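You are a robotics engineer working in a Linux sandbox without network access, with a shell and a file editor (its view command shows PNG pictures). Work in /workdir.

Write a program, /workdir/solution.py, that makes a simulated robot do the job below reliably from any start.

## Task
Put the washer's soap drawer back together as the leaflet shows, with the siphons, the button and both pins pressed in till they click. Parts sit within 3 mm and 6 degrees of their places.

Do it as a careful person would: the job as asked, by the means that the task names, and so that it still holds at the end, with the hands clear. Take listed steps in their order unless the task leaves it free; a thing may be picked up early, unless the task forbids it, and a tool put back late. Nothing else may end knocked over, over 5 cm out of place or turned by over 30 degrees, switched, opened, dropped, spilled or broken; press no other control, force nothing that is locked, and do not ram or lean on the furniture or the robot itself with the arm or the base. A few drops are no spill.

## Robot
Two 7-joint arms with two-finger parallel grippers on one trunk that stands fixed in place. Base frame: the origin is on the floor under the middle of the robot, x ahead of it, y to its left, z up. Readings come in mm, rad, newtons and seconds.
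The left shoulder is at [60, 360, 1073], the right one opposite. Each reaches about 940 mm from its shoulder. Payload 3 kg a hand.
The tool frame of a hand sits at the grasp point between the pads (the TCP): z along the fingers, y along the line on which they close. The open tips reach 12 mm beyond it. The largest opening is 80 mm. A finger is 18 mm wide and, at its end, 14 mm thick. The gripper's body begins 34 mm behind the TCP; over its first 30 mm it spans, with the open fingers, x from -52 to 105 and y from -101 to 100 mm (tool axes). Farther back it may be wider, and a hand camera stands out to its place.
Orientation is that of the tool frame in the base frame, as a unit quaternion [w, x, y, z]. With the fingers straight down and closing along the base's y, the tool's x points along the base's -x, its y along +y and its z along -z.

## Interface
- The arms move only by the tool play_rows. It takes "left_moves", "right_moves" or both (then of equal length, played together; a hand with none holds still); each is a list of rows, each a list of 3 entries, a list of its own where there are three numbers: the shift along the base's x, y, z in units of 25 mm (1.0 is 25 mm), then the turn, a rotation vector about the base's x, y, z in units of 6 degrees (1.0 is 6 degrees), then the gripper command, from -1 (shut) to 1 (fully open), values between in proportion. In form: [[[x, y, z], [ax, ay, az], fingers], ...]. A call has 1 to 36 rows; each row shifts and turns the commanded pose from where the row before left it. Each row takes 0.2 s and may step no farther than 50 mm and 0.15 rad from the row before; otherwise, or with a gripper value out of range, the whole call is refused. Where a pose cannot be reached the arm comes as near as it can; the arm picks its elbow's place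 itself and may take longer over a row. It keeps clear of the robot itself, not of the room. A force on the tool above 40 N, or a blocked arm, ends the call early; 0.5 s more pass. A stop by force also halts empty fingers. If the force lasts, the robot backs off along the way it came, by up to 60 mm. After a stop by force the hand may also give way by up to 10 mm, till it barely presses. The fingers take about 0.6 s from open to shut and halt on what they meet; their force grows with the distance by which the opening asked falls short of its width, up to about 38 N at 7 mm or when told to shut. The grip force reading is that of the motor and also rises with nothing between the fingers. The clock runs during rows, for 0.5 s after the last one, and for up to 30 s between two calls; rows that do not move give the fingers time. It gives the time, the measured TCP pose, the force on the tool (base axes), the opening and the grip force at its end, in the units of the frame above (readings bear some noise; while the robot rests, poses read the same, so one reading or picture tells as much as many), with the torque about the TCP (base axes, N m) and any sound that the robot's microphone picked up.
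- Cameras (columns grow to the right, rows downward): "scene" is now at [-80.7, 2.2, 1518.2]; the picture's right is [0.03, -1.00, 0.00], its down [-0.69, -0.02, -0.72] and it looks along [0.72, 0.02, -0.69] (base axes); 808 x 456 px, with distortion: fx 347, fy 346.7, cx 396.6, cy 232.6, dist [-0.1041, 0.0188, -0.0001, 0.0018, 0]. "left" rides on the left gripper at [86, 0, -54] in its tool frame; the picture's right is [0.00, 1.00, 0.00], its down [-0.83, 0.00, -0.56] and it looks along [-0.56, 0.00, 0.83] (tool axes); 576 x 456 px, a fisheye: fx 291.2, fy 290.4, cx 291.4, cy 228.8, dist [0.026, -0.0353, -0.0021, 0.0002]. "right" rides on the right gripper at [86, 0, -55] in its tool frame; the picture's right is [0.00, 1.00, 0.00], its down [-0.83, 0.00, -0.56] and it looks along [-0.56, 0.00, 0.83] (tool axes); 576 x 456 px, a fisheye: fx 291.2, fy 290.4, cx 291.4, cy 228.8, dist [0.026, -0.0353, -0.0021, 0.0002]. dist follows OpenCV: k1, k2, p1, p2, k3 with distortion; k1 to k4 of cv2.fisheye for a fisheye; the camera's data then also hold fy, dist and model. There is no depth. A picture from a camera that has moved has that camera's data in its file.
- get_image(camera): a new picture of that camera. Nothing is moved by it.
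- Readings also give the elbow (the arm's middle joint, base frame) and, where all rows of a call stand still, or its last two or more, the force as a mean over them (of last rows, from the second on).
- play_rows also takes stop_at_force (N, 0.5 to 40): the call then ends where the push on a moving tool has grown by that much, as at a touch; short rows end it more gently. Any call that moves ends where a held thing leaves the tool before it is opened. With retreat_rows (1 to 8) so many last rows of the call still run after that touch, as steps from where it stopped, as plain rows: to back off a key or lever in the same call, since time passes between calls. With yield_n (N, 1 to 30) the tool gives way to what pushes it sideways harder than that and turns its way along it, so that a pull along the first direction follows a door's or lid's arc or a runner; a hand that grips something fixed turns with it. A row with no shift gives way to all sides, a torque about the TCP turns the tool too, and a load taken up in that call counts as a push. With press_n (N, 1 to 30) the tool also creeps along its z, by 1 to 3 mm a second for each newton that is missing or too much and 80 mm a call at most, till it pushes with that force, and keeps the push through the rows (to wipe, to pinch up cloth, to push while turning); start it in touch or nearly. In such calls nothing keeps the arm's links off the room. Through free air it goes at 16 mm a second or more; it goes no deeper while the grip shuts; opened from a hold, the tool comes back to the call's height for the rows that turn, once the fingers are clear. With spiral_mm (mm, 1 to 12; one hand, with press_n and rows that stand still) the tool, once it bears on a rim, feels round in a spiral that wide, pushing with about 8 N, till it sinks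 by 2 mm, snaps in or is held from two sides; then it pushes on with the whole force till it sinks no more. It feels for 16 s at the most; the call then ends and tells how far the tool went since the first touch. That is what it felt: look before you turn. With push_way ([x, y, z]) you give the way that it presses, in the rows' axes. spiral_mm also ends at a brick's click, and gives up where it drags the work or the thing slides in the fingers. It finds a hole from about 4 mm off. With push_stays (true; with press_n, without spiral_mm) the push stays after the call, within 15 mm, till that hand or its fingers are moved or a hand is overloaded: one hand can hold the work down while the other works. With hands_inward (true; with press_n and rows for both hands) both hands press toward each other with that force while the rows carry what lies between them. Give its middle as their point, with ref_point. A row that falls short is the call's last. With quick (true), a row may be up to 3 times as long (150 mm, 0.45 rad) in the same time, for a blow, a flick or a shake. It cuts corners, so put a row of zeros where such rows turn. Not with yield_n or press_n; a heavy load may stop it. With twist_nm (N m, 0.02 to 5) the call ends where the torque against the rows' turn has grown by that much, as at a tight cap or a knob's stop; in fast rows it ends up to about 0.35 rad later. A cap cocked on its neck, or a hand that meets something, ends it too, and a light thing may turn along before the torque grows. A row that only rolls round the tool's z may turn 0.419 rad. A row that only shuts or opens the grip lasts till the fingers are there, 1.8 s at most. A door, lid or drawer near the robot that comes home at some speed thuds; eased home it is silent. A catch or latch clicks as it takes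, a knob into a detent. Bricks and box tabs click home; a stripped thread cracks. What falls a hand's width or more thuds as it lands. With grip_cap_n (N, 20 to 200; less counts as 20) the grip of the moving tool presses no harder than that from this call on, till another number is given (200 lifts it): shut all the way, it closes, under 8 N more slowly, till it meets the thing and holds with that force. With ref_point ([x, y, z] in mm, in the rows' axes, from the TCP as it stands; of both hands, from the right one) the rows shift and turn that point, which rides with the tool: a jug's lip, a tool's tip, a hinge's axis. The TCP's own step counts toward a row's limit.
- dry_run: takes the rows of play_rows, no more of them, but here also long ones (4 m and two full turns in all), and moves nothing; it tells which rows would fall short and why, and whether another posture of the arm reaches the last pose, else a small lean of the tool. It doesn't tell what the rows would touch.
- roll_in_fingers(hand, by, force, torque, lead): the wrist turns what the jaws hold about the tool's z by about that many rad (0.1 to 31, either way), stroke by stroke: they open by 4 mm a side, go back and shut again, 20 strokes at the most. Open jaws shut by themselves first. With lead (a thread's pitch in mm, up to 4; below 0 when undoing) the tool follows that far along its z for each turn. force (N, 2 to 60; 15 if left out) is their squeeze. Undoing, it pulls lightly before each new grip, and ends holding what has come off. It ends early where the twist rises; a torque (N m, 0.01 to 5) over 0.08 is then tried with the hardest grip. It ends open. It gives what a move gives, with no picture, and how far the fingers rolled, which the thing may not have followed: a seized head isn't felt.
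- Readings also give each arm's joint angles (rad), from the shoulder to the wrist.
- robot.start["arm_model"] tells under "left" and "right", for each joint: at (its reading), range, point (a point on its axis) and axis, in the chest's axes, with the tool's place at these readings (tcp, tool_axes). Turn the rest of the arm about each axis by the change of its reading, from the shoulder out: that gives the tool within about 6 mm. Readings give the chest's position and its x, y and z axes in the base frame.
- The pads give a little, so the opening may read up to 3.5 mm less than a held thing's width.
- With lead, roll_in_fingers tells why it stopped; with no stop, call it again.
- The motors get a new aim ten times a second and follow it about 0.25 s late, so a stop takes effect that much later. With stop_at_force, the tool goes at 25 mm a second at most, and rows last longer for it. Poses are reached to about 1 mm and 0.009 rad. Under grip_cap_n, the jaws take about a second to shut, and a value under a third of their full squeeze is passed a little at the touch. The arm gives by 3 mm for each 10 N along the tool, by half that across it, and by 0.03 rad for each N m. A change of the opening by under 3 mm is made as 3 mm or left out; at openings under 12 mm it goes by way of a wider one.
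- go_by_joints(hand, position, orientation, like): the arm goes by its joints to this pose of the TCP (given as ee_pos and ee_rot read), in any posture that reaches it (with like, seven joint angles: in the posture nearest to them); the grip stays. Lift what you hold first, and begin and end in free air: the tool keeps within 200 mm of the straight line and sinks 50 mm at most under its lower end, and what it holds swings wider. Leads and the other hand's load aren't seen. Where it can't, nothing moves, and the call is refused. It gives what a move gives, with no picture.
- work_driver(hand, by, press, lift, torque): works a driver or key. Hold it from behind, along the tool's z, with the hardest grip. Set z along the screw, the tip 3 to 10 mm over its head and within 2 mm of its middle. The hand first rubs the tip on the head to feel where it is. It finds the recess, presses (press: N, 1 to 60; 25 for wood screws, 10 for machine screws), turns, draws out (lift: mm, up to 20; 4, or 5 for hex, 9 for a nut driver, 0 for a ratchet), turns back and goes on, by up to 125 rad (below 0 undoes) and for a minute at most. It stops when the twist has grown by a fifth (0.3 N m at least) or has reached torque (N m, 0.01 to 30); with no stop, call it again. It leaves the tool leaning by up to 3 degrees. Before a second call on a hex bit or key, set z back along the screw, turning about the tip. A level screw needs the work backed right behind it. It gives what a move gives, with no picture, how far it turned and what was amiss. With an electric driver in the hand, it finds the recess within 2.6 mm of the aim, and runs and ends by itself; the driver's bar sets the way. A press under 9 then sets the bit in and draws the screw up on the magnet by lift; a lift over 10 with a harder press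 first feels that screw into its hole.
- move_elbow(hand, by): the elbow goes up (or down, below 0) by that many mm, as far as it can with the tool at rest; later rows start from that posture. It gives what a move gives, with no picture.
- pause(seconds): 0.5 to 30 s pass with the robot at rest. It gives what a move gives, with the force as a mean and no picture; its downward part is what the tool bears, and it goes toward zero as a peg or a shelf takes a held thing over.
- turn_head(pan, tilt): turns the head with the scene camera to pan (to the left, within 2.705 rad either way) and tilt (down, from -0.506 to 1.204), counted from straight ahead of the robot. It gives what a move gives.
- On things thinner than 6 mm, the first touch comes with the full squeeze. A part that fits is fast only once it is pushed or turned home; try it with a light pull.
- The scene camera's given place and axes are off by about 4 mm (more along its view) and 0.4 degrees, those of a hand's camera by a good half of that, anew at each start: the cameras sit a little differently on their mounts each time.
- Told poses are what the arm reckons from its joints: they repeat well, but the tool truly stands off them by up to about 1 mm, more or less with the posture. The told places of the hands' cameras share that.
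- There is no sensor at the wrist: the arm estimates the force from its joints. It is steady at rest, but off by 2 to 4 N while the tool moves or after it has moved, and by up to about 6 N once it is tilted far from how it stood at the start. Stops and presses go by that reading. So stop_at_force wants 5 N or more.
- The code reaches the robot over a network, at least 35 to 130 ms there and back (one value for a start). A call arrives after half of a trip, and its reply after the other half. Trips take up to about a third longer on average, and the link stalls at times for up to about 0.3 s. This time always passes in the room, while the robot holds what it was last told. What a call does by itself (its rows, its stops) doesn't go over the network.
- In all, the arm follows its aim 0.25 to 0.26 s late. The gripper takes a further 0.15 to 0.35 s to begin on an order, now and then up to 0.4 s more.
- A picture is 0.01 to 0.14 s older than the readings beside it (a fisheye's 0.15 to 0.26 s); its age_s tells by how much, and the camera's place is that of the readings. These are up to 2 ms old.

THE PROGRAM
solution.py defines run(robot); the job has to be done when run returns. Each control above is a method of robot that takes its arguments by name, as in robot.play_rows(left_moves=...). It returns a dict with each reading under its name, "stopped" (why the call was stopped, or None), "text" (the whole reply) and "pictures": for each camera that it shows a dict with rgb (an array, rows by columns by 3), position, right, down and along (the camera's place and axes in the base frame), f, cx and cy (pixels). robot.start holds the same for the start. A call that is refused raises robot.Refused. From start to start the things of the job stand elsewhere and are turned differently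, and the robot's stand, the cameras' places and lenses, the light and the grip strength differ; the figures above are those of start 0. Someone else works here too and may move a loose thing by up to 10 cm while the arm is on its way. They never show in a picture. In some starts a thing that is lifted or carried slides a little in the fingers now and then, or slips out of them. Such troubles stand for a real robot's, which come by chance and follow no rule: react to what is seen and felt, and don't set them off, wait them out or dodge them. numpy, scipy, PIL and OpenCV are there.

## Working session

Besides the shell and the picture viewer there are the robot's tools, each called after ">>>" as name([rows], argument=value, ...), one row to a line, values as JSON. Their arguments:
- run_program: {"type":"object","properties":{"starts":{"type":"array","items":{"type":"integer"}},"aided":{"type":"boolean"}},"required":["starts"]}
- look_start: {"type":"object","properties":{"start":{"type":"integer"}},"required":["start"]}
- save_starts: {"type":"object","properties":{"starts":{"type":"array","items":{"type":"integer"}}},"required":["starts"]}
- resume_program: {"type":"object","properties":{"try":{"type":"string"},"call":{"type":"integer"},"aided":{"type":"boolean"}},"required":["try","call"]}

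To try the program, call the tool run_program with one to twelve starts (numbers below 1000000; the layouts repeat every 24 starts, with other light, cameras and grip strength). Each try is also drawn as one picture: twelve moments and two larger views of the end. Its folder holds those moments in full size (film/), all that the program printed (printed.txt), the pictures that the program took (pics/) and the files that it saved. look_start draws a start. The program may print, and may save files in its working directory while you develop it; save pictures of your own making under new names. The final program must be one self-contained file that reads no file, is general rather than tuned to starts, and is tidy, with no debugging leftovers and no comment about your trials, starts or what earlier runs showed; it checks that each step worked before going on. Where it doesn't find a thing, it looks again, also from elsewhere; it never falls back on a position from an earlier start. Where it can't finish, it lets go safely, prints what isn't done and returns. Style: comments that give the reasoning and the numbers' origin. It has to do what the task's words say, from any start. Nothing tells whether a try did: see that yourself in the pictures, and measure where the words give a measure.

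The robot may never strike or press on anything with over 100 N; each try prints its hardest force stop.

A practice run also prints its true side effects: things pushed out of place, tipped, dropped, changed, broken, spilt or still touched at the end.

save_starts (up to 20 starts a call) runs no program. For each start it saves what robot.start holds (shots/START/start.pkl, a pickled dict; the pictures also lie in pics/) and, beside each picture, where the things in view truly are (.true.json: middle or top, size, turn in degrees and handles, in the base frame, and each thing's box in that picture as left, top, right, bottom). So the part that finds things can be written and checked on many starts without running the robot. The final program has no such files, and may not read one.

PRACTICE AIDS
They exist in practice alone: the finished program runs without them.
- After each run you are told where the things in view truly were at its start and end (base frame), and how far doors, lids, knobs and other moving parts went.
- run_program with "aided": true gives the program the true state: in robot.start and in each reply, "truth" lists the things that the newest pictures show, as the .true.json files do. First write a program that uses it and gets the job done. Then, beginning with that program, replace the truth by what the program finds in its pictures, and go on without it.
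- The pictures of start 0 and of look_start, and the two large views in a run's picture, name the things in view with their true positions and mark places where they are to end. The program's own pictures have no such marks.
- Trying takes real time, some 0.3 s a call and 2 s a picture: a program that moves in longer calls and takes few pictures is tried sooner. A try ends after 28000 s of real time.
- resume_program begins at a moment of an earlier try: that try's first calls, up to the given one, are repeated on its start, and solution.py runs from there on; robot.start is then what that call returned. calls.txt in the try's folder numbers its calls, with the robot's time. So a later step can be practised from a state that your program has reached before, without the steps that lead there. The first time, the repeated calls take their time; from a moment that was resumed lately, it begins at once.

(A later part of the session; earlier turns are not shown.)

```bash
cd /workdir; cat src/c_view.py
```

```text
# ------------------------------------------------------------------ pictures

BENCH = 740.                            # height of the bench top
BENCH_CHROMA = np.array([.14, -.18])    # its log R/G and log B/G where white things have about 0


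def ramp(v, zero, one):
    return np.clip((v - zero) / (one - zero), 0, 1)


class View:
    """A fisheye picture taken from the pose tool @ mount. white is the camera's colour of a
    neutral thing (log R/G, log B/G) and its usual log brightness of the bench."""

    def __init__(self, picture, tool, mount, opening, white):
        self.picture, self.tool, self.opening, self.white = picture, tool, opening, white
        self.pose = tool @ mount
        rgb = np.asarray(picture['rgb'], np.float32)
        self.rgb = cv2.GaussianBlur(rgb, (0, 0), .6)
        self.linear = cv2.GaussianBlur((rgb / 255) ** 2.2, (0, 0), .6)   # edges are unbiased in linear light
        self.size = np.array(rgb.shape[1::-1])
        self.maps = {}

    @property
    def eye(self):
        return self.pose[:3, 3]

    def project(self, points, pose=None):
        pose = self.pose if pose is None else pose
        c = (points - pose[:3, 3]) @ pose[:3, :3]
        p = self.picture
        r = np.hypot(c[..., 0], c[..., 1])
        t = np.minimum(np.arctan2(r, c[..., 2]), 1.45)
        s = t * np.polyval([*p['dist'][3::-1], 1], t * t) / np.maximum(r, 1e-9)
        return np.stack([p['cx'] + p['f'] * s * c[..., 0], p['cy'] + p['fy'] * s * c[..., 1]], -1)

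    def inside(self, pixels, border=6):
        """True for pixels in the frame and in the lens's lit circle, whose radius is 1.02 f."""
        p = self.picture
        lit = np.hypot(pixels[..., 0] - p['cx'], pixels[..., 1] - p['cy']) < 1.02 * p['f'] - border
        return lit & ((pixels > border) & (pixels < self.size - border)).all(-1)

    def sees(self, points, others=(), grow=1.):
        """True for points in the picture that neither the hand nor the others (boxes, pose) hide."""
        ok = self.inside(self.project(points))
        for boxes, pose in [(hand_boxes(self.opening)[:8], self.tool), *others]:
            ok[ok] = ~hidden(self.eye, points[ok], pose, boxes, grow)
        return ok

    def sample(self, image, pixels):
        u = pixels.astype(np.float32)
        return cv2.remap(image, u[..., 0], u[..., 1], cv2.INTER_LINEAR, borderMode=cv2.BORDER_REPLICATE)

    def tones(self):
        """Log brightness over the bench's, and the chroma log R/G and log B/G."""
        if 'tones' not in self.maps:
            log = np.log(self.rgb + 4)
            a, b = log[..., 0] - log[..., 1] - self.white[0], log[..., 2] - log[..., 1] - self.white[1]
            light = log.mean(-1)
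            bench = np.hypot(a - BENCH_CHROMA[0], b - BENCH_CHROMA[1]) < .06
            level = np.median(light[bench]) if bench.mean() > .05 else self.white[2]
            self.maps['tones'] = light - level, a, b
        return self.maps['tones']

    def colour(self, name):
        """How much each pixel looks like this colour, 0 to 1. The limits lie between the tones
        measured on the parts, in sun and shade, and those of the bench, whose a - b is 0.32."""
        if name not in self.maps:
            light, a, b = self.tones()
            neutral = ramp(a - b, .24, .14) * ramp(np.hypot(a, b), .25, .17)
            self.maps[name] = {
                'bright': lambda: ramp(light, -1.5, 1.2),
                'dark': lambda: ramp(light, .3, -2.),
                'white': lambda: neutral * ramp(light, -.6, -.15),
                'grey': lambda: ramp(a - b, .28, .16) * ramp(np.hypot(a, b), .3, .2) * ramp(light, .45, .2),
                'black': lambda: ramp(a - b, .33, .18) * ramp(np.hypot(a, b), .3, .2) * ramp(light, .05, -.35),
                'wood': lambda: ramp(a - b + .3 * light, .36, .46) * ramp(-b - 2.3 * a, .2, .1) * ramp(b, -.15, -.2),
                'yellow': lambda: ramp(-b - 2.3 * a, .08, .3) * ramp(b, -.25, -.4) * ramp(a, -.06, 0),
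                'pink': lambda: ramp(a + b, .06, .22) * ramp(b - .1 * a, -.05, 0) * ramp(a, .03, .12),
                'red': lambda: ramp(a, .28, .5) * ramp(b - .1 * a, -.01, -.06) * ramp(b, -.35, -.25),
                'teal': lambda: ramp(a, -.06, -.22) * ramp(np.abs(b) + .2 * a, .08, .03),
                'blue': lambda: ramp(b - a, .05, .25) * ramp(b + .3 * a, 0, .06) * ramp(a, .05, -.02),
                'green': lambda: ramp(a, .02, -.12) * ramp(b, -.14, -.26),
            }[name]().astype(np.float32)
        return self.maps[name]


def hidden(eye, points, T, boxes, grow=0.):
    """True for points that the boxes at the pose T hide from the eye."""
    start = (eye - T[:3, 3]) @ T[:3, :3]
    way = (points - eye) @ T[:3, :3]
    way[np.abs(way) < 1e-9] = 1e-9
    lo, hi = ((boxes[:, :, k] + g - start) / way[:, None] for k, g in ((0, -grow), (1, grow)))
    near, far = np.minimum(lo, hi).max(-1), np.maximum(lo, hi).min(-1)
    return ((near < far) & (near < 1) & (far > 0)).any(1)


def cross(a, b):
    return a[..., [1, 2, 0]] * b[..., [2, 0, 1]] - a[..., [2, 0, 1]] * b[..., [1, 2, 0]]


def along_line(line, step):
    """Points at even steps along a polyline, each with its direction. The 0.6 mm on either
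    side of a sharp corner are left out, since blur rounds the corner."""
    sides = line[1:] - line[:-1]
    lengths = np.linalg.norm(sides, axis=1)
    ways, ends = unit(sides), np.cumsum(lengths)
    s = np.arange(step / 2, ends[-1], step)
    i = np.searchsorted(ends, s)
    left, gone = ends[i] - s, s - ends[i] + lengths[i]
    sharp = dot(ways, np.roll(ways, 1, 0)) < .5
    keep = ~(sharp[i] & (gone < .6) | np.roll(sharp, -1)[i] & (left < .6))
    return (line[i] + gone[:, None] * ways[i])[keep], ways[i][keep]


def silhouette(shape, eye, step):
    """Points on the shape's outline as seen from the eye, all in the shape's frame, and for
    each the direction that leads out of the outline."""
    loops, walls, points, outward = [], [], [], []
    for piece in shape.pieces:
        rays = unit(piece - eye)
        ahead = unit(rays.mean(0))
        u = unit(cross(ahead, np.eye(3)[np.argmin(np.abs(ahead))]))
        flat = rays @ np.array([u, cross(ahead, u)]).T / np.maximum(rays @ ahead, .02)[:, None]
        order = cv2.convexHull(flat.astype(np.float32), returnPoints=False)[:, 0]
        order = np.append(order, order[0])
        loops.append(piece[order])
        walls.append(unit(cross(rays[order[1:]], rays[order[:-1]])))
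    for i, loop in enumerate(loops):
        p, way = along_line(loop, step)
        out = unit(cross(way, p - eye))
        free = np.ones(len(p), bool)
        for wall in walls[:i] + walls[i + 1:]:
            free &= ((p + .8 * out - eye) @ wall.T).max(1) > 0
        points.append(p[free])
        outward.append(out[free])
    return np.vstack(points), np.vstack(outward)


def rim_points(shape, rim, eye, step):
    """The like of silhouette for one of the shape's rims."""
    p, way = along_line(rim, min(step, np.linalg.norm(np.ptp(rim, axis=0)) / 5))
    free = ~hidden(eye, p + .3 * unit(eye - p) + .1 * Z, np.eye(4), shape.boxes, -.2)
    return p[free], unit(cross(p - eye, way))[free]


def visible_edges(view, shape, T, others):
    """The edge points of a shape at T that can be seen: the points (own frame), their pixels,
    their outward normals in the picture and the pixels per mm along those."""
    eye = (view.eye - T[:3, 3]) @ T[:3, :3]
    step = np.clip(np.linalg.norm(eye - shape.middle) / 90, 1, 3) * max(1, shape.radius / 80)
    edges = [rim_points(shape, rim, eye, step) for rim in shape.rims]
    if shape.pieces and shape.kind != 'body':   # the body's foot is blurred by its shadow
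        edges.append(silhouette(shape, eye, step))
    points, outward = (np.vstack(e) for e in zip(*edges))
    if shape.kind != 'pads':
        ok = view.sees(apply(T, points), others, 1.2)
        points, outward = points[ok], outward[ok]
    pixels = view.project(apply(T, points))
    way = view.project(apply(T, points + .2 * unit(cross(outward, points - eye)))) - pixels
    normals = unit(way[:, ::-1] * [1, -1])
    scale = dot(view.project(apply(T, points + .2 * outward)) - pixels, normals) / .2
    return points, pixels, normals * np.sign(scale)[:, None], np.abs(scale)


def find_edges(view, colour, pixels, normals, reach, plain=False):
    """For each pixel the signed distance along its normal to the best step within reach that
    has the colour on its inner side, and how clear that step is (0 for none). With plain, the
    outer side may be another shade of that colour."""
    s = np.arange(-np.ceil(reach) - 3, np.ceil(reach) + 3.1, .5)
    across = normals[:, ::-1] * [1, -1]
    lines = [pixels[:, None] + s[:, None] * normals[:, None] + t * across[:, None] for t in (-1, 0, 1)]
    profile = lambda image: sum(view.sample(image, u) for u in lines) / 3
    at = lambda a, k: a[:, 6 + k:len(s) - 6 + k]
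    rgb, linear, like = profile(view.rgb), profile(view.linear), profile(view.colour(colour))
    step = np.linalg.norm(at(rgb, 1) - at(rgb, -1), axis=-1)
    slope = [np.linalg.norm(at(linear, k + 1) - at(linear, k - 1), axis=-1) for k in (-1, 0, 1)]
    contrast = np.maximum(at(like, -3), at(like, -5)) - (at(like, 3) + at(like, 5)) / 2
    if colour in ('white', 'black', 'dark'):   # these also stand out by brightness alone
        shade = profile(view.colour('bright' if colour == 'white' else 'dark'))
        contrast = np.maximum(contrast, 8 * (at(shade, -2) - at(shade, 2)) * ramp(at(like, -3), .1, .4))
    if plain:
        contrast = np.maximum(contrast, .4 * ramp(at(like, -4), .2, .6) * ramp(step, 5, 15))
    clear = (slope[1] >= slope[0]) * (slope[1] > slope[2]) * ramp(contrast, .1, .5) * ramp(step, 2, 9)
    best = np.argmax(clear * np.minimum(step, 40) ** .5 * np.exp(-(s[6:-6] / reach) ** 2), 1)
    lo, mid, hi, clear = (g[np.arange(len(best)), best] for g in (*slope, clear))
    return s[6:-6][best] + np.clip(.25 * (hi - lo) / np.maximum(2 * mid - lo - hi, 1e-9), -.25, .25), clear


# share: the part of the visible edge found where it should be; count: the edge points visible;
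# mount: the correction to the camera's pose.
Fit = namedtuple('Fit', 'pose share count mount')
FIXED = (0,) * 6
ON_BENCH = (30, 30, .7, 0, 0, 30)


def fit(views, shape, T, others=(), free=ON_BENCH, frame=None, reach=6., mount_free=FIXED, plain=False):
    """Move a shape till its edges lie on those in the views. free is how far each of the six
    ways of nudge may be off (0 holds it), in the frame given, by default the base's axes at
    the shape's middle. mount_free does the same for the camera. reach is how far off the
    edges may be at first."""
    frame = shift(*apply(T, shape.middle)) if frame is None else frame
    local = inverse(frame) @ T
    prior = np.r_[free, mount_free, .2].astype(float)   # last: blur may grow a shape by 0.2 px
    used = np.flatnonzero(prior)
    x, share, count = np.zeros(13), 0., 0
    place = lambda v: frame @ nudge(v[:6]) @ local
    for mm in [reach * .6 ** k for k in range(8) if reach * .6 ** k > 1.] + [1., .7, .5]:
        terms = []
        here, moved = place(x), {k: x + .05 * np.eye(13)[k] for k in used[:-1]}
        moved = {k: (place(v), nudge(v[6:12])) for k, v in moved.items()}
        for view in views:
            view.pose, rest = view.pose @ nudge(x[6:12]), view.pose
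            points, pixels, normals, scale = visible_edges(view, shape, here, others)
            view.pose = rest
            if len(points) < 4:
                continue
            px = np.clip(mm * np.median(scale), 1.5, 25)
            miss, clear = find_edges(view, shape.colour, pixels, normals, 1.3 * px, plain)
            J = np.ones((len(points), 13))
            for k, (there, mount) in moved.items():
                J[:, k] = dot(view.project(apply(there, points), rest @ mount) - pixels, normals) / .05
            terms.append((J[:, used], miss - x[12], clear, np.full(len(miss), .4 * px)))
        if not terms:
            return Fit(T, 0., 0, np.eye(4))
        J, miss, clear, spread = (np.concatenate(a) for a in zip(*terms))
        move = np.zeros(len(used))
        for _ in range(4):   # Cauchy weights; neighbouring points err alike, hence the 0.3
            w = .3 * clear / (1 + ((miss - J @ move) / spread) ** 2) / spread ** 2
            move = np.linalg.solve(J.T @ (J * w[:, None]) + np.diag(prior[used] ** -2),
                                   J.T @ (w * miss) - x[used] / prior[used] ** 2)
        x[used] += move
        share, count = np.mean((clear > .2) & (np.abs(miss - J @ move) < 2 * spread)), len(miss)
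    return Fit(place(x), share, count, nudge(x[6:12]))


def contrast(views, shape, T, others, shifts=np.zeros((1, 3)), margin=0.):
    """How much more of the shape's colour lies just inside its outline than outside (up to 1),
    for each small shift of T. A mostly hidden outline counts for less."""
    total, seen, most = np.zeros(len(shifts)), 0, 1
    for view in views:
        eye = (view.eye - T[:3, 3]) @ T[:3, :3]
        points, outward = (silhouette(shape, eye, shape.radius / 9) if shape.pieces else
                           rim_points(shape, shape.rims[0], eye, shape.radius / 15))
        blur = np.linalg.norm(eye - shape.middle) / 200   # 1.5 px
        ok = view.sees(apply(T, points + blur * outward), others)
        most = max(most, len(ok))
        if ok.any():
            inner, outer = (view.project(apply(T, (points + d * outward)[ok]))
                            for d in (-np.clip(margin, blur, 3), max(margin, 1.3 * blur)))
            moves = view.project(apply(T, points[ok]) + shifts[:, None]) - view.project(apply(T, points[ok]))
            inner, outer = (view.sample(view.colour(shape.colour), pixels + moves) for pixels in (inner, outer))
            total += (inner - outer).sum(1)
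            seen += ok.sum()
    return total / max(seen, .6 * most * len(views), 1)


def colour_peaks(views, shape, others, near, radius):
    """The places within radius of near where the views agree most on the shape's colour."""
    cell = np.clip(shape.radius / 8, 3, 8)
    axis = np.arange(-radius, radius + 1, cell)
    grid = np.stack(np.broadcast_arrays(near[0] + axis[:, None], near[1] + axis,
                                        BENCH + apply(shape.rests[0], shape.middle)[2]), -1)
    total, seen = np.zeros(grid.shape[:2]), np.zeros(grid.shape[:2])
    for view in views:
        free = np.ones(view.size[::-1], np.float32)
        for boxes, pose in [(hand_boxes(view.opening)[:8], view.tool), *others]:
            for box in boxes:
                c = apply(pose, corners(box + [-2, 2]))
                pixels = view.project((c[:, None] + c).reshape(-1, 3) / 2)   # the fisheye bends the edges
                if view.inside(pixels, -60).any():
                    cv2.fillConvexPoly(free, cv2.convexHull(pixels.astype(np.int32)), 0)
        pixels = view.project(grid)
        weight = view.inside(pixels) * view.sample(free, pixels)
        total += weight * view.sample(view.colour(shape.colour), pixels)
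        seen += weight
    spread = min(shape.radius / 3, 35) / cell
    level = total / (seen + .3)
    level = (cv2.GaussianBlur(level, (0, 0), spread)
             - .9 * (shape.kind == 'peg') * cv2.GaussianBlur(level, (0, 0), 3 * spread))   # a peg lies apart
    peaks = (level >= cv2.dilate(level, np.ones((int(3 * spread) | 1,) * 2))) & (level > max(.02, .2 * level.max()))
    if shape.kind != 'stand':   # what has to be picked up lies within the arms' 940 mm
        peaks &= np.hypot(grid[..., 0] - 60, np.abs(grid[..., 1]) - 360) < 930
    return grid[peaks][np.argsort(-level[peaks])[:6]]


def best_views(views, point, others, count=3):
    """The nearest few of the views that show this point or its surroundings."""
    around = point + circle(0, 0, 0, 25, 6)
    worth = [v.sees(around, others).mean() / np.linalg.norm(v.eye - point) ** 2 for v in views]
    return [views[i] for i in np.argsort(worth)[::-1][:count] if worth[i] > 0]


def search(views, shape, others, near, radius):
    """Look for a shape lying on the bench. Returns the best score (0 to 1) and its pose."""
    margin = np.clip(shape.radius / 12, 2, 12)
    steps = np.arange(-8, 9) * margin * .8
    shifts = np.array(list(itertools.product(steps, steps, [0])))
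    yaws = np.arange(0, shape.repeat, np.clip(900 / shape.radius, 4, 15))

    def centred(best, T, close):
        scores = contrast(best, shape, T, close, shifts, margin)
        return scores.max(), shift(*shifts[scores.argmax()]) @ T

    guesses = []
    for place in colour_peaks(views, shape, others, near, radius):
        close = [o for o in others if np.linalg.norm(o[1][:3, 3] - place) < shape.radius + 330]
        best, kept = best_views(views, place, close), []
        for score, T in sorted((centred(best, shift(*place[:2], BENCH) @ turn(Z, yaw) @ rest, close)
                                for rest in shape.rests for yaw in yaws), key=lambda g: -g[0]):
            if len(kept) < 2 and all(25 < np.linalg.norm(offset(inverse(t) @ T)[3:]) < 155 for t in kept):
                kept.append(T)
                guesses.append((score, T, close))
    found = 0., None
    for score, T, close in sorted(guesses, key=lambda g: -g[0])[:6]:
        if score <= .6 * found[0]:
            break
        best = best_views(views, apply(T, shape.middle), close)
        for _ in range(1 + (shape.repeat == 360)):   # end for end, the outline may be much the same
            result = fit(best, shape, T, close, reach=1.5 * margin)
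            T = centred(best, result.pose, close)[1]
            if apart(T, result.pose) > margin:
                result = max(result, fit(best, shape, T, close, reach=margin), key=lambda f: f.share)
            score = np.sqrt(result.share * max(0, contrast(best, shape, result.pose, close)[0]))
            found = max(found, (score, result.pose), key=lambda f: f[0])
            middle = shift(*apply(result.pose, shape.middle))
            T = middle @ turn(Z, 180) @ inverse(middle) @ result.pose
    return found
```

```bash
cd /workdir; cat src/d_arm.py src/e_grips.py
```

```text
# ---------------------------------------------------------------------- arms

DOWN = np.diag([-1., 1, -1, 1])     # fingers down, the camera on the robot's side


class Trouble(Exception):
    """A step did not work out; the message says what was seen or felt."""


class Lost(Trouble):
    """The fingers no longer hold their part."""


def facing(x, y, z, way, back=0.):
    """A tool pose whose camera looks along the heading way, the fingers tilted back toward it."""
    return shift(x, y, z) @ turn(Z, way) @ turn(Y, back) @ DOWN


def posture(side, poses):
    """Shoulder-to-wrist distance and joints 5 to 7 (rad) with the elbow up. side is 1 for the
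    left arm, -1 for the right. The link lengths are those of the robot's arm model."""
    poses = np.reshape(poses, (-1, 4, 4))
    upper, lower, bend = np.hypot(316, 82.5), np.hypot(384, 82.5), np.arctan2(82.5, 384)
    z = poses[:, :3, 2]
    flange = poses[:, :3, 3] - 207 * z - [60, 360 * side, 1073]
    square = lambda v, to: unit(v - dot(v, to)[:, None] * to)
    link = square(flange, z)
    for _ in range(6):   # the 88 mm wrist link and the forearm depend on each other
        wrist = flange - 88 * link
        reach = np.linalg.norm(wrist, axis=1)
        out, d = unit(wrist), np.clip(reach, 150, upper + lower - .01)
        up = square(Z, out)
        dip = bend + np.arccos((lower ** 2 + d ** 2 - upper ** 2) / (2 * lower * d))
        forearm = out * np.cos(dip)[:, None] - up * np.sin(dip)[:, None]
        link = unit(link + 2 * square(forearm, z))
    about = lambda a, b, axis: np.arctan2(dot(np.cross(a, b), axis), dot(a, b))
    elbow_axis, wrist_axis = np.cross(up, out), np.cross(link, z)
    q7 = -side * about(wrist_axis, poses[:, :3, 1], z)
    return (reach, -side * about(elbow_axis, wrist_axis, forearm),
            np.arctan2(dot(forearm, link), dot(forearm, z)), (q7 + 1.25 * np.pi) % (2 * np.pi) - 1.25 * np.pi)


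def within_reach(side, poses, spare=0.):
    """The arm stretches to 719 mm. The joint ranges are the arm model's less about 0.3 rad,
    since the arm picks its elbow's place itself."""
    reach, q5, q6, q7 = posture(side, poses)
    return ((reach < 715 - spare) & (reach > 260) & (np.abs(q5) < 2.3) & (q6 > -.1) & (q6 < 2.7)
            & (q7 > -3.35) & (q7 < 1.8))


def line(A, B, turns=0, step=45., twist=8.):
    """Poses from A to B: the fingers swing the short way while the tool rolls about them."""
    swing = unit(np.cross(A[:3, 2], B[:3, 2])) * angle(A[:3, 2], B[:3, 2])
    roll = heading((inverse(turn(swing, 1.) @ A) @ B)[:3, 0]) + 360 * turns
    n = int(np.ceil(max(1, apart(A, B) / step, np.hypot(np.linalg.norm(swing), roll) / twist)))
    s = np.linspace(0, 1, n + 1)[:, None]
    poses = np.tile(np.eye(4), (n + 1, 1, 1))
    poses[:, :3, :3] = (Rotation.from_rotvec(s * np.radians(swing)) * Rotation.from_matrix(A[:3, :3])
                        * Rotation.from_rotvec(s * np.radians(roll) * Z)).as_matrix()
    poses[:, :3, 3] = A[:3, 3] + s * (B - A)[:3, 3]
    return poses


class Arm:
    def __init__(self, robot, readings, name):
        self.robot, self.readings, self.name = robot, readings, name
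        self.side = 1 if name == 'left' else -1
        self.aim, self.asked = self.pose, 80.   # the commanded pose and opening
        self.white = np.array([0, 0, 4.7])
        self.mount = None
        self.load = None

    def calibrate(self, picture):
        """The camera sits a few mm off its told place. The finger pads in its picture show by
        how much, and right where it matters."""
        told = shift(*picture['position'])
        told[:3, :3] = Rotation.from_matrix(np.array([picture[k] for k in ('right', 'down', 'along')]).T).as_matrix()
        self.mount = inverse(self.pose) @ told
        result = fit([self.view(picture)], pad_shape(self.reading('opening')), self.pose, free=FIXED,
                     reach=7, mount_free=(3, 3, 4, .05, .05, .3))
        self.mount = self.mount @ result.mount
        return result.share

    def reading(self, what):
        return self.readings[self.name + '_' + what]

    @property
    def pose(self):
        T = shift(*self.reading('ee_pos'))
        T[:3, :3] = Rotation.from_quat(np.roll(self.reading('ee_rot'), -1)).as_matrix()
        return T

    def play(self, poses, **options):
        """Run from the commanded pose through these poses, a row each. Returns the last reply."""
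        for i in range(0, len(poses), 36):
            path = np.array([self.aim, *poses[i:i + 36]])
            turns = Rotation.from_matrix(path[1:, :3, :3] @ path[:-1, :3, :3].transpose(0, 2, 1)).as_rotvec()
            rows = [[(s / 25).tolist(), (np.degrees(t) / 6).tolist(), self.asked / 40 - 1]
                    for s, t in zip(np.diff(path[:, :3, 3], axis=0), turns)]
            reply = self.robot.play_rows(**{self.name + '_moves': rows}, **options)
            self.readings.update(reply)
            self.aim = path[-1]
            if reply['stopped']:   # the reply says where that leaves the commanded pose
                self.aim = self.pose
                if "row's line" in reply['text']:
                    fine = np.vstack([line(A, B, step=.1) for A, B in zip(path, path[1:])])
                    self.aim = min(fine, key=lambda T: apart(T, self.aim))
                break
        if self.load and self.reading('opening') < .5 * self.load.grip.width:
            raise Lost(f'the {self.load.name} slipped out of the fingers')
        return reply

    def way(self, A, B, **pace):
        """The line from A to B that keeps the last joint farthest inside its range."""
        best = None
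        for turns in (0, -1, 1):
            poses = line(A, B, turns, **pace)
            q7 = np.unwrap(posture(self.side, poses)[3])
            excess = max(0, q7[1:].max() - 2.05, -3.62 - q7[1:].min())
            if best is None or excess < best[0] - .05:
                best = excess, poses[1:]
            if not excess:
                break
        return best[1]

    def move(self, *goals, step=45., twist=8., rest=0, **options):
        poses, here = [], self.aim
        for goal in goals:
            poses += list(self.way(here, goal, step=step, twist=twist))
            here = goal
        return self.play(poses + [here] * rest, **options)

    def feel(self, goal, step=2., force=7.):
        """Go straight to the goal in short rows unless the tool meets something; True if it did not.
        A stop comes 0.25 s late, which at 2 mm a row adds 2.5 mm, or 8 N."""
        return not self.move(goal, step=step, twist=1.5, stop_at_force=force)['stopped']

    def sync(self, share=1.):
        """Long moves leave the tool a mm or so off its aim. At rest in free air, count on from
        where it is. Each landing scatters by 0.4 mm, so fine work takes only a share of the error."""
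        self.aim = self.aim @ nudge(share * offset(inverse(self.aim) @ self.pose))

    def unwind(self):
        """With the upper arm near upright, joints 1 and 3 can wind against each other till one
        is at its end. Take up the same pose again with the elbow on top."""
        pose = self.pose
        inward = -self.side * np.radians(heading(pose[:2, 3] - (60, 360 * self.side)))
        like = [inward, .4, 0, 1.9, *(q[0] for q in posture(self.side, pose)[1:])]
        self.readings.update(self.robot.go_by_joints(hand=self.name, position=list(self.reading('ee_pos')),
                                                     orientation=list(self.reading('ee_rot')), like=like))
        self.sync()

    def fingers(self, opening, rows=3):
        self.asked = float(np.clip(opening, 0, 80))
        self.play([self.aim] * rows)
        return self.reading('opening')

    def view(self, picture):
        return View(picture, self.pose, self.mount, self.reading('opening'), self.white)

    def look(self):
        return self.view(self.robot.get_image(camera=self.name)['pictures'][self.name])

    def balance(self, views):
        """Take the camera's colour cast from the bench, which fills most of these views' middle."""
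        grid = np.array(list(itertools.product(range(560, 860, 10), range(-350, 351, 10), [BENCH])))
        log = np.log(np.vstack([v.sample(v.rgb, v.project(grid)[None])[0][v.sees(grid)] for v in views]) + 4)
        tones = np.c_[log[:, [0, 2]] - log[:, 1:2], log.mean(1)]
        usual = np.linalg.norm(tones[:, :2] - np.median(tones[:, :2], 0), axis=1) < .1
        self.white[:] = np.median(tones[usual], 0) - np.r_[BENCH_CHROMA, 0]
        for view in views:
            view.maps.clear()


# ----------------------------------------------------------- grips and places

# pose: the tool in the held part's frame. entry: the same before the fingers close; it may be a
# little askew, for the pads turn a light part square. width: of the part between the pads.
# opening: on the way in. use: 'seat' fits the part, 'pass' offers it to the other hand, 'move'
# only carries it over the bench.
Grip = namedtuple('Grip', 'pose entry width opening use lean')
LEANS = (0, 10, -10, 20, -20, 30, -30, 40, -40)   # a leaning hand reaches farther


def grips(use, x, y, tips, way, width, clear, leans=(0,), skews=(), frame=np.eye(4), flips=(0, 180)):
    """Grips from above with the finger tips at this height, the plainest first. The hand leans
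    about the line it closes on. clear is the room for each finger; skews are rotation vectors."""
    found = []
    for skew, lean, flip in itertools.product([np.zeros(3), *skews, *-np.array(skews)], leans, flips):
        height = tips + 12 * np.cos(np.radians(lean)) + 9 * abs(np.sin(np.radians(lean)))
        pose = frame @ facing(x, y, height, way + flip, lean)
        entry = frame @ shift(x, y, height) @ turn(Z, way) @ turn(skew, 1.) @ turn(Z, flip) @ turn(Y, lean) @ DOWN
        found.append((abs(lean) + 2 * np.linalg.norm(skew),
                      Grip(pose, entry, width, min(80, width + 2 * clear + .4 * abs(skew[2])), use, lean)))
    return [grip for _, grip in sorted(found, key=lambda f: f[0])]


def plate_grips(name):
    """The tab by its edges, which centres the plate in the pads' grooves. The finger tips have
    to stay above the body's rim."""
    return grips('seat', 0, 0, 52.5, 0, 2 * SHAPES[name].boxes[1, 1, 1], 7, skews=(3 * X, 4 * Y))


def cup_grips():
    """The bays leave no room round a cup, so it is set in by its stem."""
    return (grips('seat', 0, 0, 26, 90, 10, 6) + grips('move', 0, 0, 24, 0, 50, 7, LEANS[:7])
            + grips('move', 0, 0, 24, 90, 62, 7, LEANS[:7]))


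def peg_grips(name, shank_at):
    """A lying peg is lifted by its shank, the head away from the camera, and the other hand
    takes the head end on, its tips 2 mm short of the head's underside."""
    shape = SHAPES[name]
    (_, r), _, (_, length) = shape.boxes[0]
    (_, R), _, (_, top) = shape.boxes[1]
    lying = inverse(shape.rests[0])
    return (grips('seat', 0, 0, length + 2.2, 0, 2 * R, 7)
            + grips('pass', shank_at - top / 2, 0, 1.5, 0, 2 * r, 8, (0,), [12 * Z], lying, flips=[0])
            + grips('move', 0, 0, 1.5, 90, top, 6, LEANS, [12 * Z], lying)
            + grips('move', length / 2 if length < 30 else 0, 0, 1.5, 0, 2 * R, 6, LEANS, [25 * Z], lying)
            + grips('move', shank_at - top / 2, 0, 1.5, 0, 2 * r, 8, LEANS, [12 * Z], lying))


GRIPS = {
    'body': (grips('move', 5, 39, 32, 0, 58, 8, LEANS[:7]) + grips('move', 15, 11.5, 38, 0, 3, 9, LEANS[:3])
             + grips('move', 2, 34, 38, 90, 4, 9, LEANS[:7])),
    'divider': plate_grips('divider'),
    'gate': plate_grips('gate'),
    'strainer': plate_grips('strainer'),
    'bleach cup': cup_grips(),
    'softener cup': cup_grips(),
    'bleach siphon': peg_grips('bleach siphon', 24),
    'softener siphon': peg_grips('softener siphon', 24),
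    'cover': (grips('seat', 0, 0, 7, 90, 12, 8, LEANS[:5], [3 * X]) + grips('move', 0, 0, 5, 0, 40, 7, LEANS[:7])),
    'button': peg_grips('button', 4.5),
    'front': grips('seat', 6.9, 0, 59.5, 90, 8, 8, LEANS[:7], [4 * X]),
    'first pin': peg_grips('first pin', 8),
    'second pin': peg_grips('second pin', 8),
}

# poses: the ways the part may sit, in the body's frame. entry: how far above its place it first
# meets something. clicks: it has to be pressed home.
Seat = namedtuple('Seat', 'poses entry clicks')


def seat(x, y, z, turns, entry, clicks=False):
    return Seat([shift(x, y, z) @ turn(Z, t) for t in turns], entry, clicks)


# In the leaflet's order. A round part's turns are those that leave room for the fingers.
SEATS = {
    'divider': seat(35, -27.5, 4, (0, 180), 51),
    'gate': seat(-25, -27.5, 4, (0, 180), 51),
    'strainer': seat(-92, -27.5, 4, (0, 180), 51),
    'bleach cup': seat(36, 39, 4, (0, 180), 51),
    'softener cup': seat(-32, 39, 4, (0, 180), 51),
    'bleach siphon': seat(36, 39, 14, (90, 270), 29, True),
    'softener siphon': seat(-32, 39, 14, (90, 270), 29, True),
    'cover': seat(2, 39, RIM, (0, 180), 9),
    'button': seat(-98.5, 39, RIM - 16, (0, 180), 16, True),
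    'front': seat(120.5, 0, 0, (0,), 50),
    'first pin': seat(105, 42, 38, (0, 180), 20, True),
    'second pin': seat(105, -42, 38, (0, 180), 20, True),
}


def skin(boxes, step=7):
    """Points all over the faces of these boxes."""
    points = []
    for box in boxes:
        axes = [np.linspace(lo, hi, int(np.ceil((hi - lo) / step)) + 1) for lo, hi in box]
        grid = np.array(np.meshgrid(*axes)).reshape(3, -1).T
        points.append(grid[(grid[..., None] == box).any((1, 2))])
    return np.vstack(points)


@functools.lru_cache(None)
def hand_skin(opening):
    boxes = hand_boxes(opening)
    return np.vstack([skin(boxes[:6], 7), skin(boxes[6:-1], 12), skin(boxes[-1:], 30)])


class Terrain:
    """A height map of the bench and the things (boxes, pose) on it, grown by a margin. What is
    free on it can also be reached from straight above."""
    CELL, CORNER, SIZE = 2., np.array([100, -900]), (600, 900)

    def __init__(self, things, margin=4):
        tiles = []
        for boxes, pose in things:
            for box in boxes:
                levels = np.linspace(*box[2], int(np.ptp(box[2]) * np.hypot(*pose[:2, 2]) / 5) + 2)   # slices follow a leaning thing
                tiles += [apply(pose, corners([*box[:2], z])) for z in zip(levels, levels[1:])]
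        self.height = np.full(self.SIZE, BENCH, np.float32)
        for tile in sorted(tiles, key=lambda t: t[:, 2].max()):
            hull = cv2.convexHull(self.cells(tile)[:, ::-1].copy())
            cv2.fillConvexPoly(self.height, hull, tile[:, 2].max() + min(margin, 3))
        size = 2 * round(margin / self.CELL) + 1
        self.height = cv2.dilate(self.height, cv2.getStructuringElement(cv2.MORPH_ELLIPSE, (size, size)))

    def cells(self, points):
        return np.clip((points[..., :2] - self.CORNER) / self.CELL + .5, 0, np.subtract(self.SIZE, 1)).astype(np.int32)

    def gap(self, poses, points):
        """For each pose the least height of the points above the map."""
        gaps = [np.zeros(0)]
        for i in range(0, len(poses), 200):
            T = np.asarray(poses[i:i + 200], np.float32)
            p = points.astype(np.float32) @ T[:, :3, :3].transpose(0, 2, 1) + T[:, None, :3, 3]
            cells = self.cells(p)
            gaps.append((p[..., 2] - self.height[cells[..., 0], cells[..., 1]]).min(1))
        return np.concatenate(gaps)
```

```bash
cd /workdir; cat src/f_plan.py; cat x_common.py x7.py mk.sh
```

```text
# ------------------------------------------------------------------ planning

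# How a part gets to its seat: the arm that picks it up and its grip, then the arm that takes it
# over, or None.
Way = namedtuple('Way', 'arm grip taker')
# How a thing gets to another place on the bench.
Move = namedtuple('Move', 'name arm grip goal')


def can_hold(arm, tools, opening, terrain, spare=0.):
    """True for tool poses that point down, are within reach and leave the hand clear."""
    ok = tools[:, 2, 2] < -.7
    if ok.any():
        ok[ok] = within_reach(arm.side, tools[ok], spare)
        ok[ok] = terrain.gap(tools[ok], hand_skin(round(opening))) > 0
    return ok


def distance_to(box, frames, points):
    """For each level frame the least distance, seen from above, from the points to a box in it."""
    local = (points[None, :, :2] - frames[:, None, :2, 3]) @ frames[:, :2, :2]
    return np.linalg.norm(local - np.clip(local, box[:2, 0], box[:2, 1]), axis=-1).min(1)


def bounds(points):
    return np.c_[points.min(0), points.max(0)]


class Scene:
    """What is known of the things, and the choice of grips and places."""

    def __init__(self, arms):
        self.arms = arms
        self.at = {}        # poses of the things on the bench
        self.seated = {}    # poses of the fitted parts in the body's frame
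        self.area = None    # the bench, as far as things were seen to stand on it

    def pose(self, name):
        return self.at['body'] @ self.seated[name] if name in self.seated else self.at[name]

    def solids(self, *but):
        return [(SHAPES[n].boxes, self.pose(n)) for n in [*self.at, *self.seated] if n not in but]

    def footprint(self, name):
        """Points round the thing's outline as seen from above."""
        hull = cv2.convexHull(apply(self.at[name], SHAPES[name].points)[:, :2].astype(np.float32))[:, 0]
        return along_line(np.c_[np.vstack([hull, hull[:1]]), np.zeros(len(hull) + 1)], 8)[0]

    def spots(self, name, step, twist):
        """Poses all over the bench for a thing lying as it does now, and how far each keeps
        from the rim of the known area."""
        shape, now = SHAPES[name], self.at[name]
        grid = [np.arange(lo, hi, step) for lo, hi in self.area[:2]]
        turns = [turn(Z, t) @ shift(*-apply(now, shape.middle)[:2]) @ now for t in np.arange(0, 360, twist)]
        poses = (np.array([shift(*p) for p in itertools.product(*grid)])[:, None] @ turns).reshape(-1, 4, 4)
        p = corners(bounds(shape.points)) @ poses[:, :2, :3].transpose(0, 2, 1) + poses[:, None, :2, 3]
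        inside = np.minimum(p - self.area[:2, 0], self.area[:2, 1] - p).min((1, 2))
        return poses[inside > 10], inside[inside > 10]

    def seat_choices(self, name, arm, grip, terrain):
        """The poses in the body in which this arm can fit the part with this grip."""
        poses = np.array(SEATS[name].poses)
        goals = self.at['body'] @ poses
        return poses[can_hold(arm, goals @ grip.pose, grip.width + 6, terrain)
                     & (terrain.gap(goals, skin(SHAPES[name].boxes)) > -1)]

    def seat_terrain(self, name, *but):
        return Terrain(self.solids('body', name, *self.seated, *but))

    def ways(self, name, *but):
        """Every way that ends in the seat, wherever the part may lie."""
        terrain = self.seat_terrain(name, *but)
        direct = [Way(arm, grip, None) for grip in GRIPS[name] if grip.use == 'seat' for arm in self.arms
                  if len(self.seat_choices(name, arm, grip, terrain))]
        return direct + [Way(arm, grip, taker) for grip in GRIPS[name] if grip.use == 'pass'
                         for arm, taker in (self.arms, self.arms[::-1]) if any(w.arm is taker for w in direct)]

    def way(self, name):
        """The plainest way from where the part lies, or None."""
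        terrain = Terrain(self.solids(name))
        for way in self.ways(name):
            if can_hold(way.arm, self.at[name][None] @ way.grip.entry, way.grip.opening, terrain)[0]:
                return way

    def lifts(self, name, *but):
        """The arms and grips that can lift the thing where it lies."""
        terrain = Terrain(self.solids(name, *but))
        return [(arm, grip) for grip in GRIPS[name] for arm in self.arms
                if can_hold(arm, self.at[name][None] @ grip.entry, grip.opening, terrain)[0]]

    def carries(self, name, poses, *but):
        """Moves to those of the poses that one grip can both start from and end at, in their order."""
        terrain = Terrain(self.solids(name, *but))
        lifts = self.lifts(name, *but)[:12]
        for i in range(0, len(poses) if lifts else 0, 40):
            for arm, grip in lifts:
                ok = can_hold(arm, poses[i:i + 40] @ grip.pose, grip.opening, terrain, 10)
                if ok.any():
                    yield Move(name, arm, grip, poses[i + ok.argmax()])

    def move_aside(self, name, keep_clear=None):
        """A move to a roomy place from which the part can go on to its seat, or None. With
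        keep_clear, getting off those points is enough."""
        shape, now = SHAPES[name], self.at[name]
        poses, inside = self.spots(name, 25, 30)
        level = shift(*-apply(now, shape.middle)[:2]) @ now
        outline, frames = bounds(apply(level, shape.points)), poses @ inverse(level)
        room = distance_to(outline, frames, np.vstack([self.footprint(n) for n in self.at if n != name]))
        terrain = Terrain(self.solids(name))
        ok = (room > 15) & (terrain.gap(poses, shape.middle[None]) > 0)
        if keep_clear is not None:
            ok &= distance_to(outline, frames, keep_clear) > 25
        cost = (np.linalg.norm(frames[:, :2, 3] - apply(now, shape.middle)[:2], axis=1) / 8
                - np.minimum(room, 90) - np.minimum(inside, 50))
        poses = poses[ok][np.argsort(cost[ok])]
        onward = np.zeros(len(poses), bool)
        for way in self.ways(name):
            if np.allclose(way.grip.entry, way.grip.pose) and not way.grip.lean:
                onward[~onward] = can_hold(way.arm, poses[~onward] @ way.grip.pose, way.grip.opening + 10, terrain, 30)
        move = next(self.carries(name, poses[onward]), None)
        return move if move or keep_clear is None else next(self.carries(name, poses), None)

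    def body_costs(self, poses, spare):
        """For each pose of the body, about how many extra moves the parts' reach would call for."""
        cost = np.zeros(len(poses))
        for name in SEATS.keys() & self.at.keys():
            kind, place = SHAPES[name].kind, self.at[name][:2, 3]
            fits = {arm: np.any([within_reach(arm.side, poses @ pose @ grip.pose, spare) for pose in SEATS[name].poses
                                 for grip in GRIPS[name][:2 // len(SEATS[name].poses)]], 0) for arm in self.arms}
            lifters = {a for a in self.arms if a.side * place[1] >= 0 or np.hypot(*place - (60, 360 * a.side)) < 770}
            setters = [a for a in self.arms if (lifters - {a} if kind == 'peg' else a in lifters)]
            cost += np.where(np.any([fits[a] for a in setters], 0), 0,
                             np.where(np.any(list(fits.values()), 0) & (kind != 'plate'), 1.5, 100))
        return cost

    def body_moves(self, stay=True):
        """The moves that bring the body to a place where the hands can fit all that is left; none
        if it stands well. A move counts 1, and a thing that stands close part of one."""
        now = self.at['body']
        poses = self.spots('body', 20, 15)[0]
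        poses = np.vstack([now[None], poses[(np.abs(poses[:, 1, 3]) < 260) & (poses[:, 0, 3] < 780)]])
        shifts = np.linalg.norm((poses - now)[:, :3, 3], axis=1)
        cost = self.body_costs(poses, 25) + 1 + shifts / 500 + 100 * (shifts < 30) * (not stay)
        cost[0] = self.body_costs(now[None], 5)[0] if stay else 100
        least, blocks = np.r_[4, np.full(len(poses) - 1, 15)], {}
        for name in self.at.keys() - {'body'}:
            kind = SHAPES[name].kind
            length = 147 if kind == 'stand' or 'pin' in name else 122   # these are still there when the front is on
            gap = distance_to(np.array([(-115, length), (-70, 70)]), poses, self.footprint(name))
            blocks[name] = gap < least
            cost += np.where(blocks[name], 100 if kind in ('stand', 'plate') else 1.5,
                             .6 * ramp(gap, 100 if kind == 'peg' else 45, 15))
        for i in np.argsort(cost)[:150]:
            if cost[i] > 99:
                break
            if i == 0:
                return []
            blockers = [n for n in sorted(blocks) if blocks[n][i]]
            last = next(self.carries('body', poses[i:i + 1], *blockers), None)
            if last:
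                trial, moves = copy.copy(self), []
                for name in blockers:
                    moves.append(trial.move_aside(name, apply(poses[i], skin([[(-125, 150), (-80, 80), (0, 1)]], 15))))
                    trial.at = {**trial.at, name: moves[-1].goal} if moves[-1] else trial.at
                if all(moves):
                    return moves + [last]
        raise Trouble('no place was found for the body that both hands can work at')

    def freeing_moves(self, name):
        """Moves that should open a way for a part that has none: its own, a neighbour's or the body's."""
        move = self.ways(name) and self.move_aside(name)
        if move:
            return [move]
        places = [apply(T, SHAPES[name].middle) for T in (self.at[name], self.at['body'] @ SEATS[name].poses[0])]
        around = np.vstack([p + circle(0, 0, 0, r) for p in places for r in (1, 50, 100)])
        movable = [n for n in self.at if n in GRIPS and n != name and SHAPES[n].kind != 'plate'
                   and distance_to(np.zeros((2, 2)), np.array([shift(*p) for p in places]), self.footprint(n)).min() < 200]
        movable.sort(key=lambda n: n == 'body')
        for group in [*itertools.combinations(movable, 1), *itertools.combinations(movable, 2)]:
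            if self.ways(name, *group) and self.lifts(name, *group):
                for other in group:
                    move = other != 'body' and self.move_aside(other, around)
                    if move:
                        return [move]
        return self.body_moves(stay=False)



import os, pickle, traceback
np.set_printoptions(precision=1,suppress=True,linewidth=200)
LOG=open('log.txt','w'); COUNT=[0,0]
def log(*a): print(f'[{COUNT[0]}]',*a,file=LOG,flush=True)
def extra(r): return ' | '.join(l for l in r['text'].replace('the force on the tool changed by as much as was asked; the commanded pose now lies on the row\'s line, as far along as the tool got','felt').split('\n') if not l.startswith(('stops so far','t:','left_','right_','chest','head','left joints','right joints')))[:330]
TRUE={}; HELD=[None]
TN={'body':'soap drawer body','front':'drawer front','cover':'cup cover','divider':'prewash divider','gate':'gel gate','button':'release button','first pin':'locking pin','second pin':'locking pin'}
class Counting:
    def __init__(s,robot): s.robot=robot; s.start=robot.start
    def __getattr__(s,what):
        def f(**a):
            COUNT[0]+=1; r=getattr(s.robot,what)(**a); e=extra(r)
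            if what!="get_image" and (r['stopped'] or e.strip()): log('   >>',e)
            for t in r.get('truth') or []:
                k=t['name']; c=np.array(t['centre']); old=TRUE.setdefault(k,[]); d=[np.linalg.norm(o-c) for o in old]
                if d and min(d)>4 and not(k=='locking pin' and len(old)<2) and k!=HELD[0]: log('   TRUTH moved',k,old[int(np.argmin(d))],'->',c,t['yaw'],t['tilt'])
                if k=='locking pin' and len(old)<2 and not(d and min(d)<4) or not d: old.append(c)
                else: old[int(np.argmin(d))]=c
            return r
        return f
def keep(tag,view,items,others=()):
    COUNT[1]+=1; n=f'v{COUNT[1]:03d}_{tag.replace(" ","")}'; p=dict(view.picture)
    p['rgb']=cv2.imencode('.png',np.ascontiguousarray(p['rgb']))[1]
    pickle.dump((p,view.tool,inverse(view.tool)@view.pose,view.opening,view.white,items,others),open(n+'.pkl','wb')); return n[:4]
def note(what,*a):
    if what=='grasp': HELD[0]=TN.get(a[0],a[0])
    if what=='travel':
        if a[3]>2 or a[4]>.8 or abs(a[5].reading('joint angles')[2])>.7: log(what,a[0],a[1],f'{a[3]:.1f} {a[4]:.1f}',np.array(a[5].reading('joint angles')))
    elif what=='found': log(what,a[0],f'{a[1]:.2f}',None if a[2] is None else a[2][:3,3]) if a[1]<.5 else None
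    elif what=='locate': log(what,a[0],keep(a[0],a[1],[(a[0],a[2].pose,a[3])],a[4]),f'{a[2].share:.2f}/{a[2].count}',offset(inverse(a[3])@a[2].pose))
    elif what=='load': log(what,a[0],keep('load'+a[0],a[1],[(a[0],a[2].pose,a[3])]),f'{a[2].share:.2f}/{a[2].count}',offset(inverse(a[4])@a[2].pose@inverse(a[3])@a[4]),a[1].opening)
    elif what in('down','press'): log(what,offset(inverse(a[1])@a[0].pose)*[1,1,-1,1,1,1],'F',np.array(a[0].reading('wrist_force')),a[0].reading('opening'))
    elif what=='seated':
        n,arm,job=a; v=arm.look(); T=job.pose(n); f=fit([v],SHAPES[n],T,job.solids(n,'body')+[(BODY_WALLS,job.at['body'])],(2,2,3,2,2,2),T,reach=3)
        log('SEATED',n,keep('seated'+n,v,[(n,f.pose,T)]),f'{f.share:.2f}/{f.count}',offset(inverse(T)@f.pose),'true',[apply(inverse(job.at['body']),c) for c in TRUE.get(TN.get(n,n),[])])
    elif what=='miss': log(what,a[0]) if 2<np.abs(a[0]).max()<8 else None
    elif what=='touch': log(what,offset(inverse(a[2])@a[1]))
    else: log(what,*a)
BODY_WALLS=np.array([(-115,115,-68,-65,0,55),(-115,115,10,13,0,55),(-115,115,65,68,0,55),(95,115,-68,68,0,55),(68,95,10,68,0,55),(-115,-64,10,68,0,55),(0,4,10,68,0,55)],float).reshape(-1,3,2)
def checkpoint(job,tag):
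    pickle.dump((COUNT[0],job.at,job.seated,job.area,[(a.mount,a.white,a.asked,a.aim) for a in job.arms]),open(f'cp_{tag.replace(" ","")}.pkl','wb')); log('== checkpoint',tag)
def dump(job):
    for a in job.arms: a.load=None; a.asked=80.
    HELD[0]=None
    for a in job.arms: a.sync(); a.move(up(a.aim,max(0,1000-a.aim[2,3])))
    for v in job.survey(): keep('survey',v,[])
    checkpoint(job,'dump')
def run(robot):
    job=Job(Counting(robot))
    try:
        job.find_all(); checkpoint(job,'body')
        for k in range(3):
            try:
                for m in job.body_moves(): job.carry(m)
                break
            except Lost: raise
            except Trouble as e: log('TROUBLE',e)
        for n in SEATS:
            checkpoint(job,n); job.install(n)
        for a in job.arms: job.park(a)
        print('DONE')
    except Exception as e:
        log(traceback.format_exc()[-300:]); print('FAILED',e)
        if isinstance(e,Lost): dump(job)
#!/bin/bash
cat src/*.py x_common.py "$@" > solution.py
```

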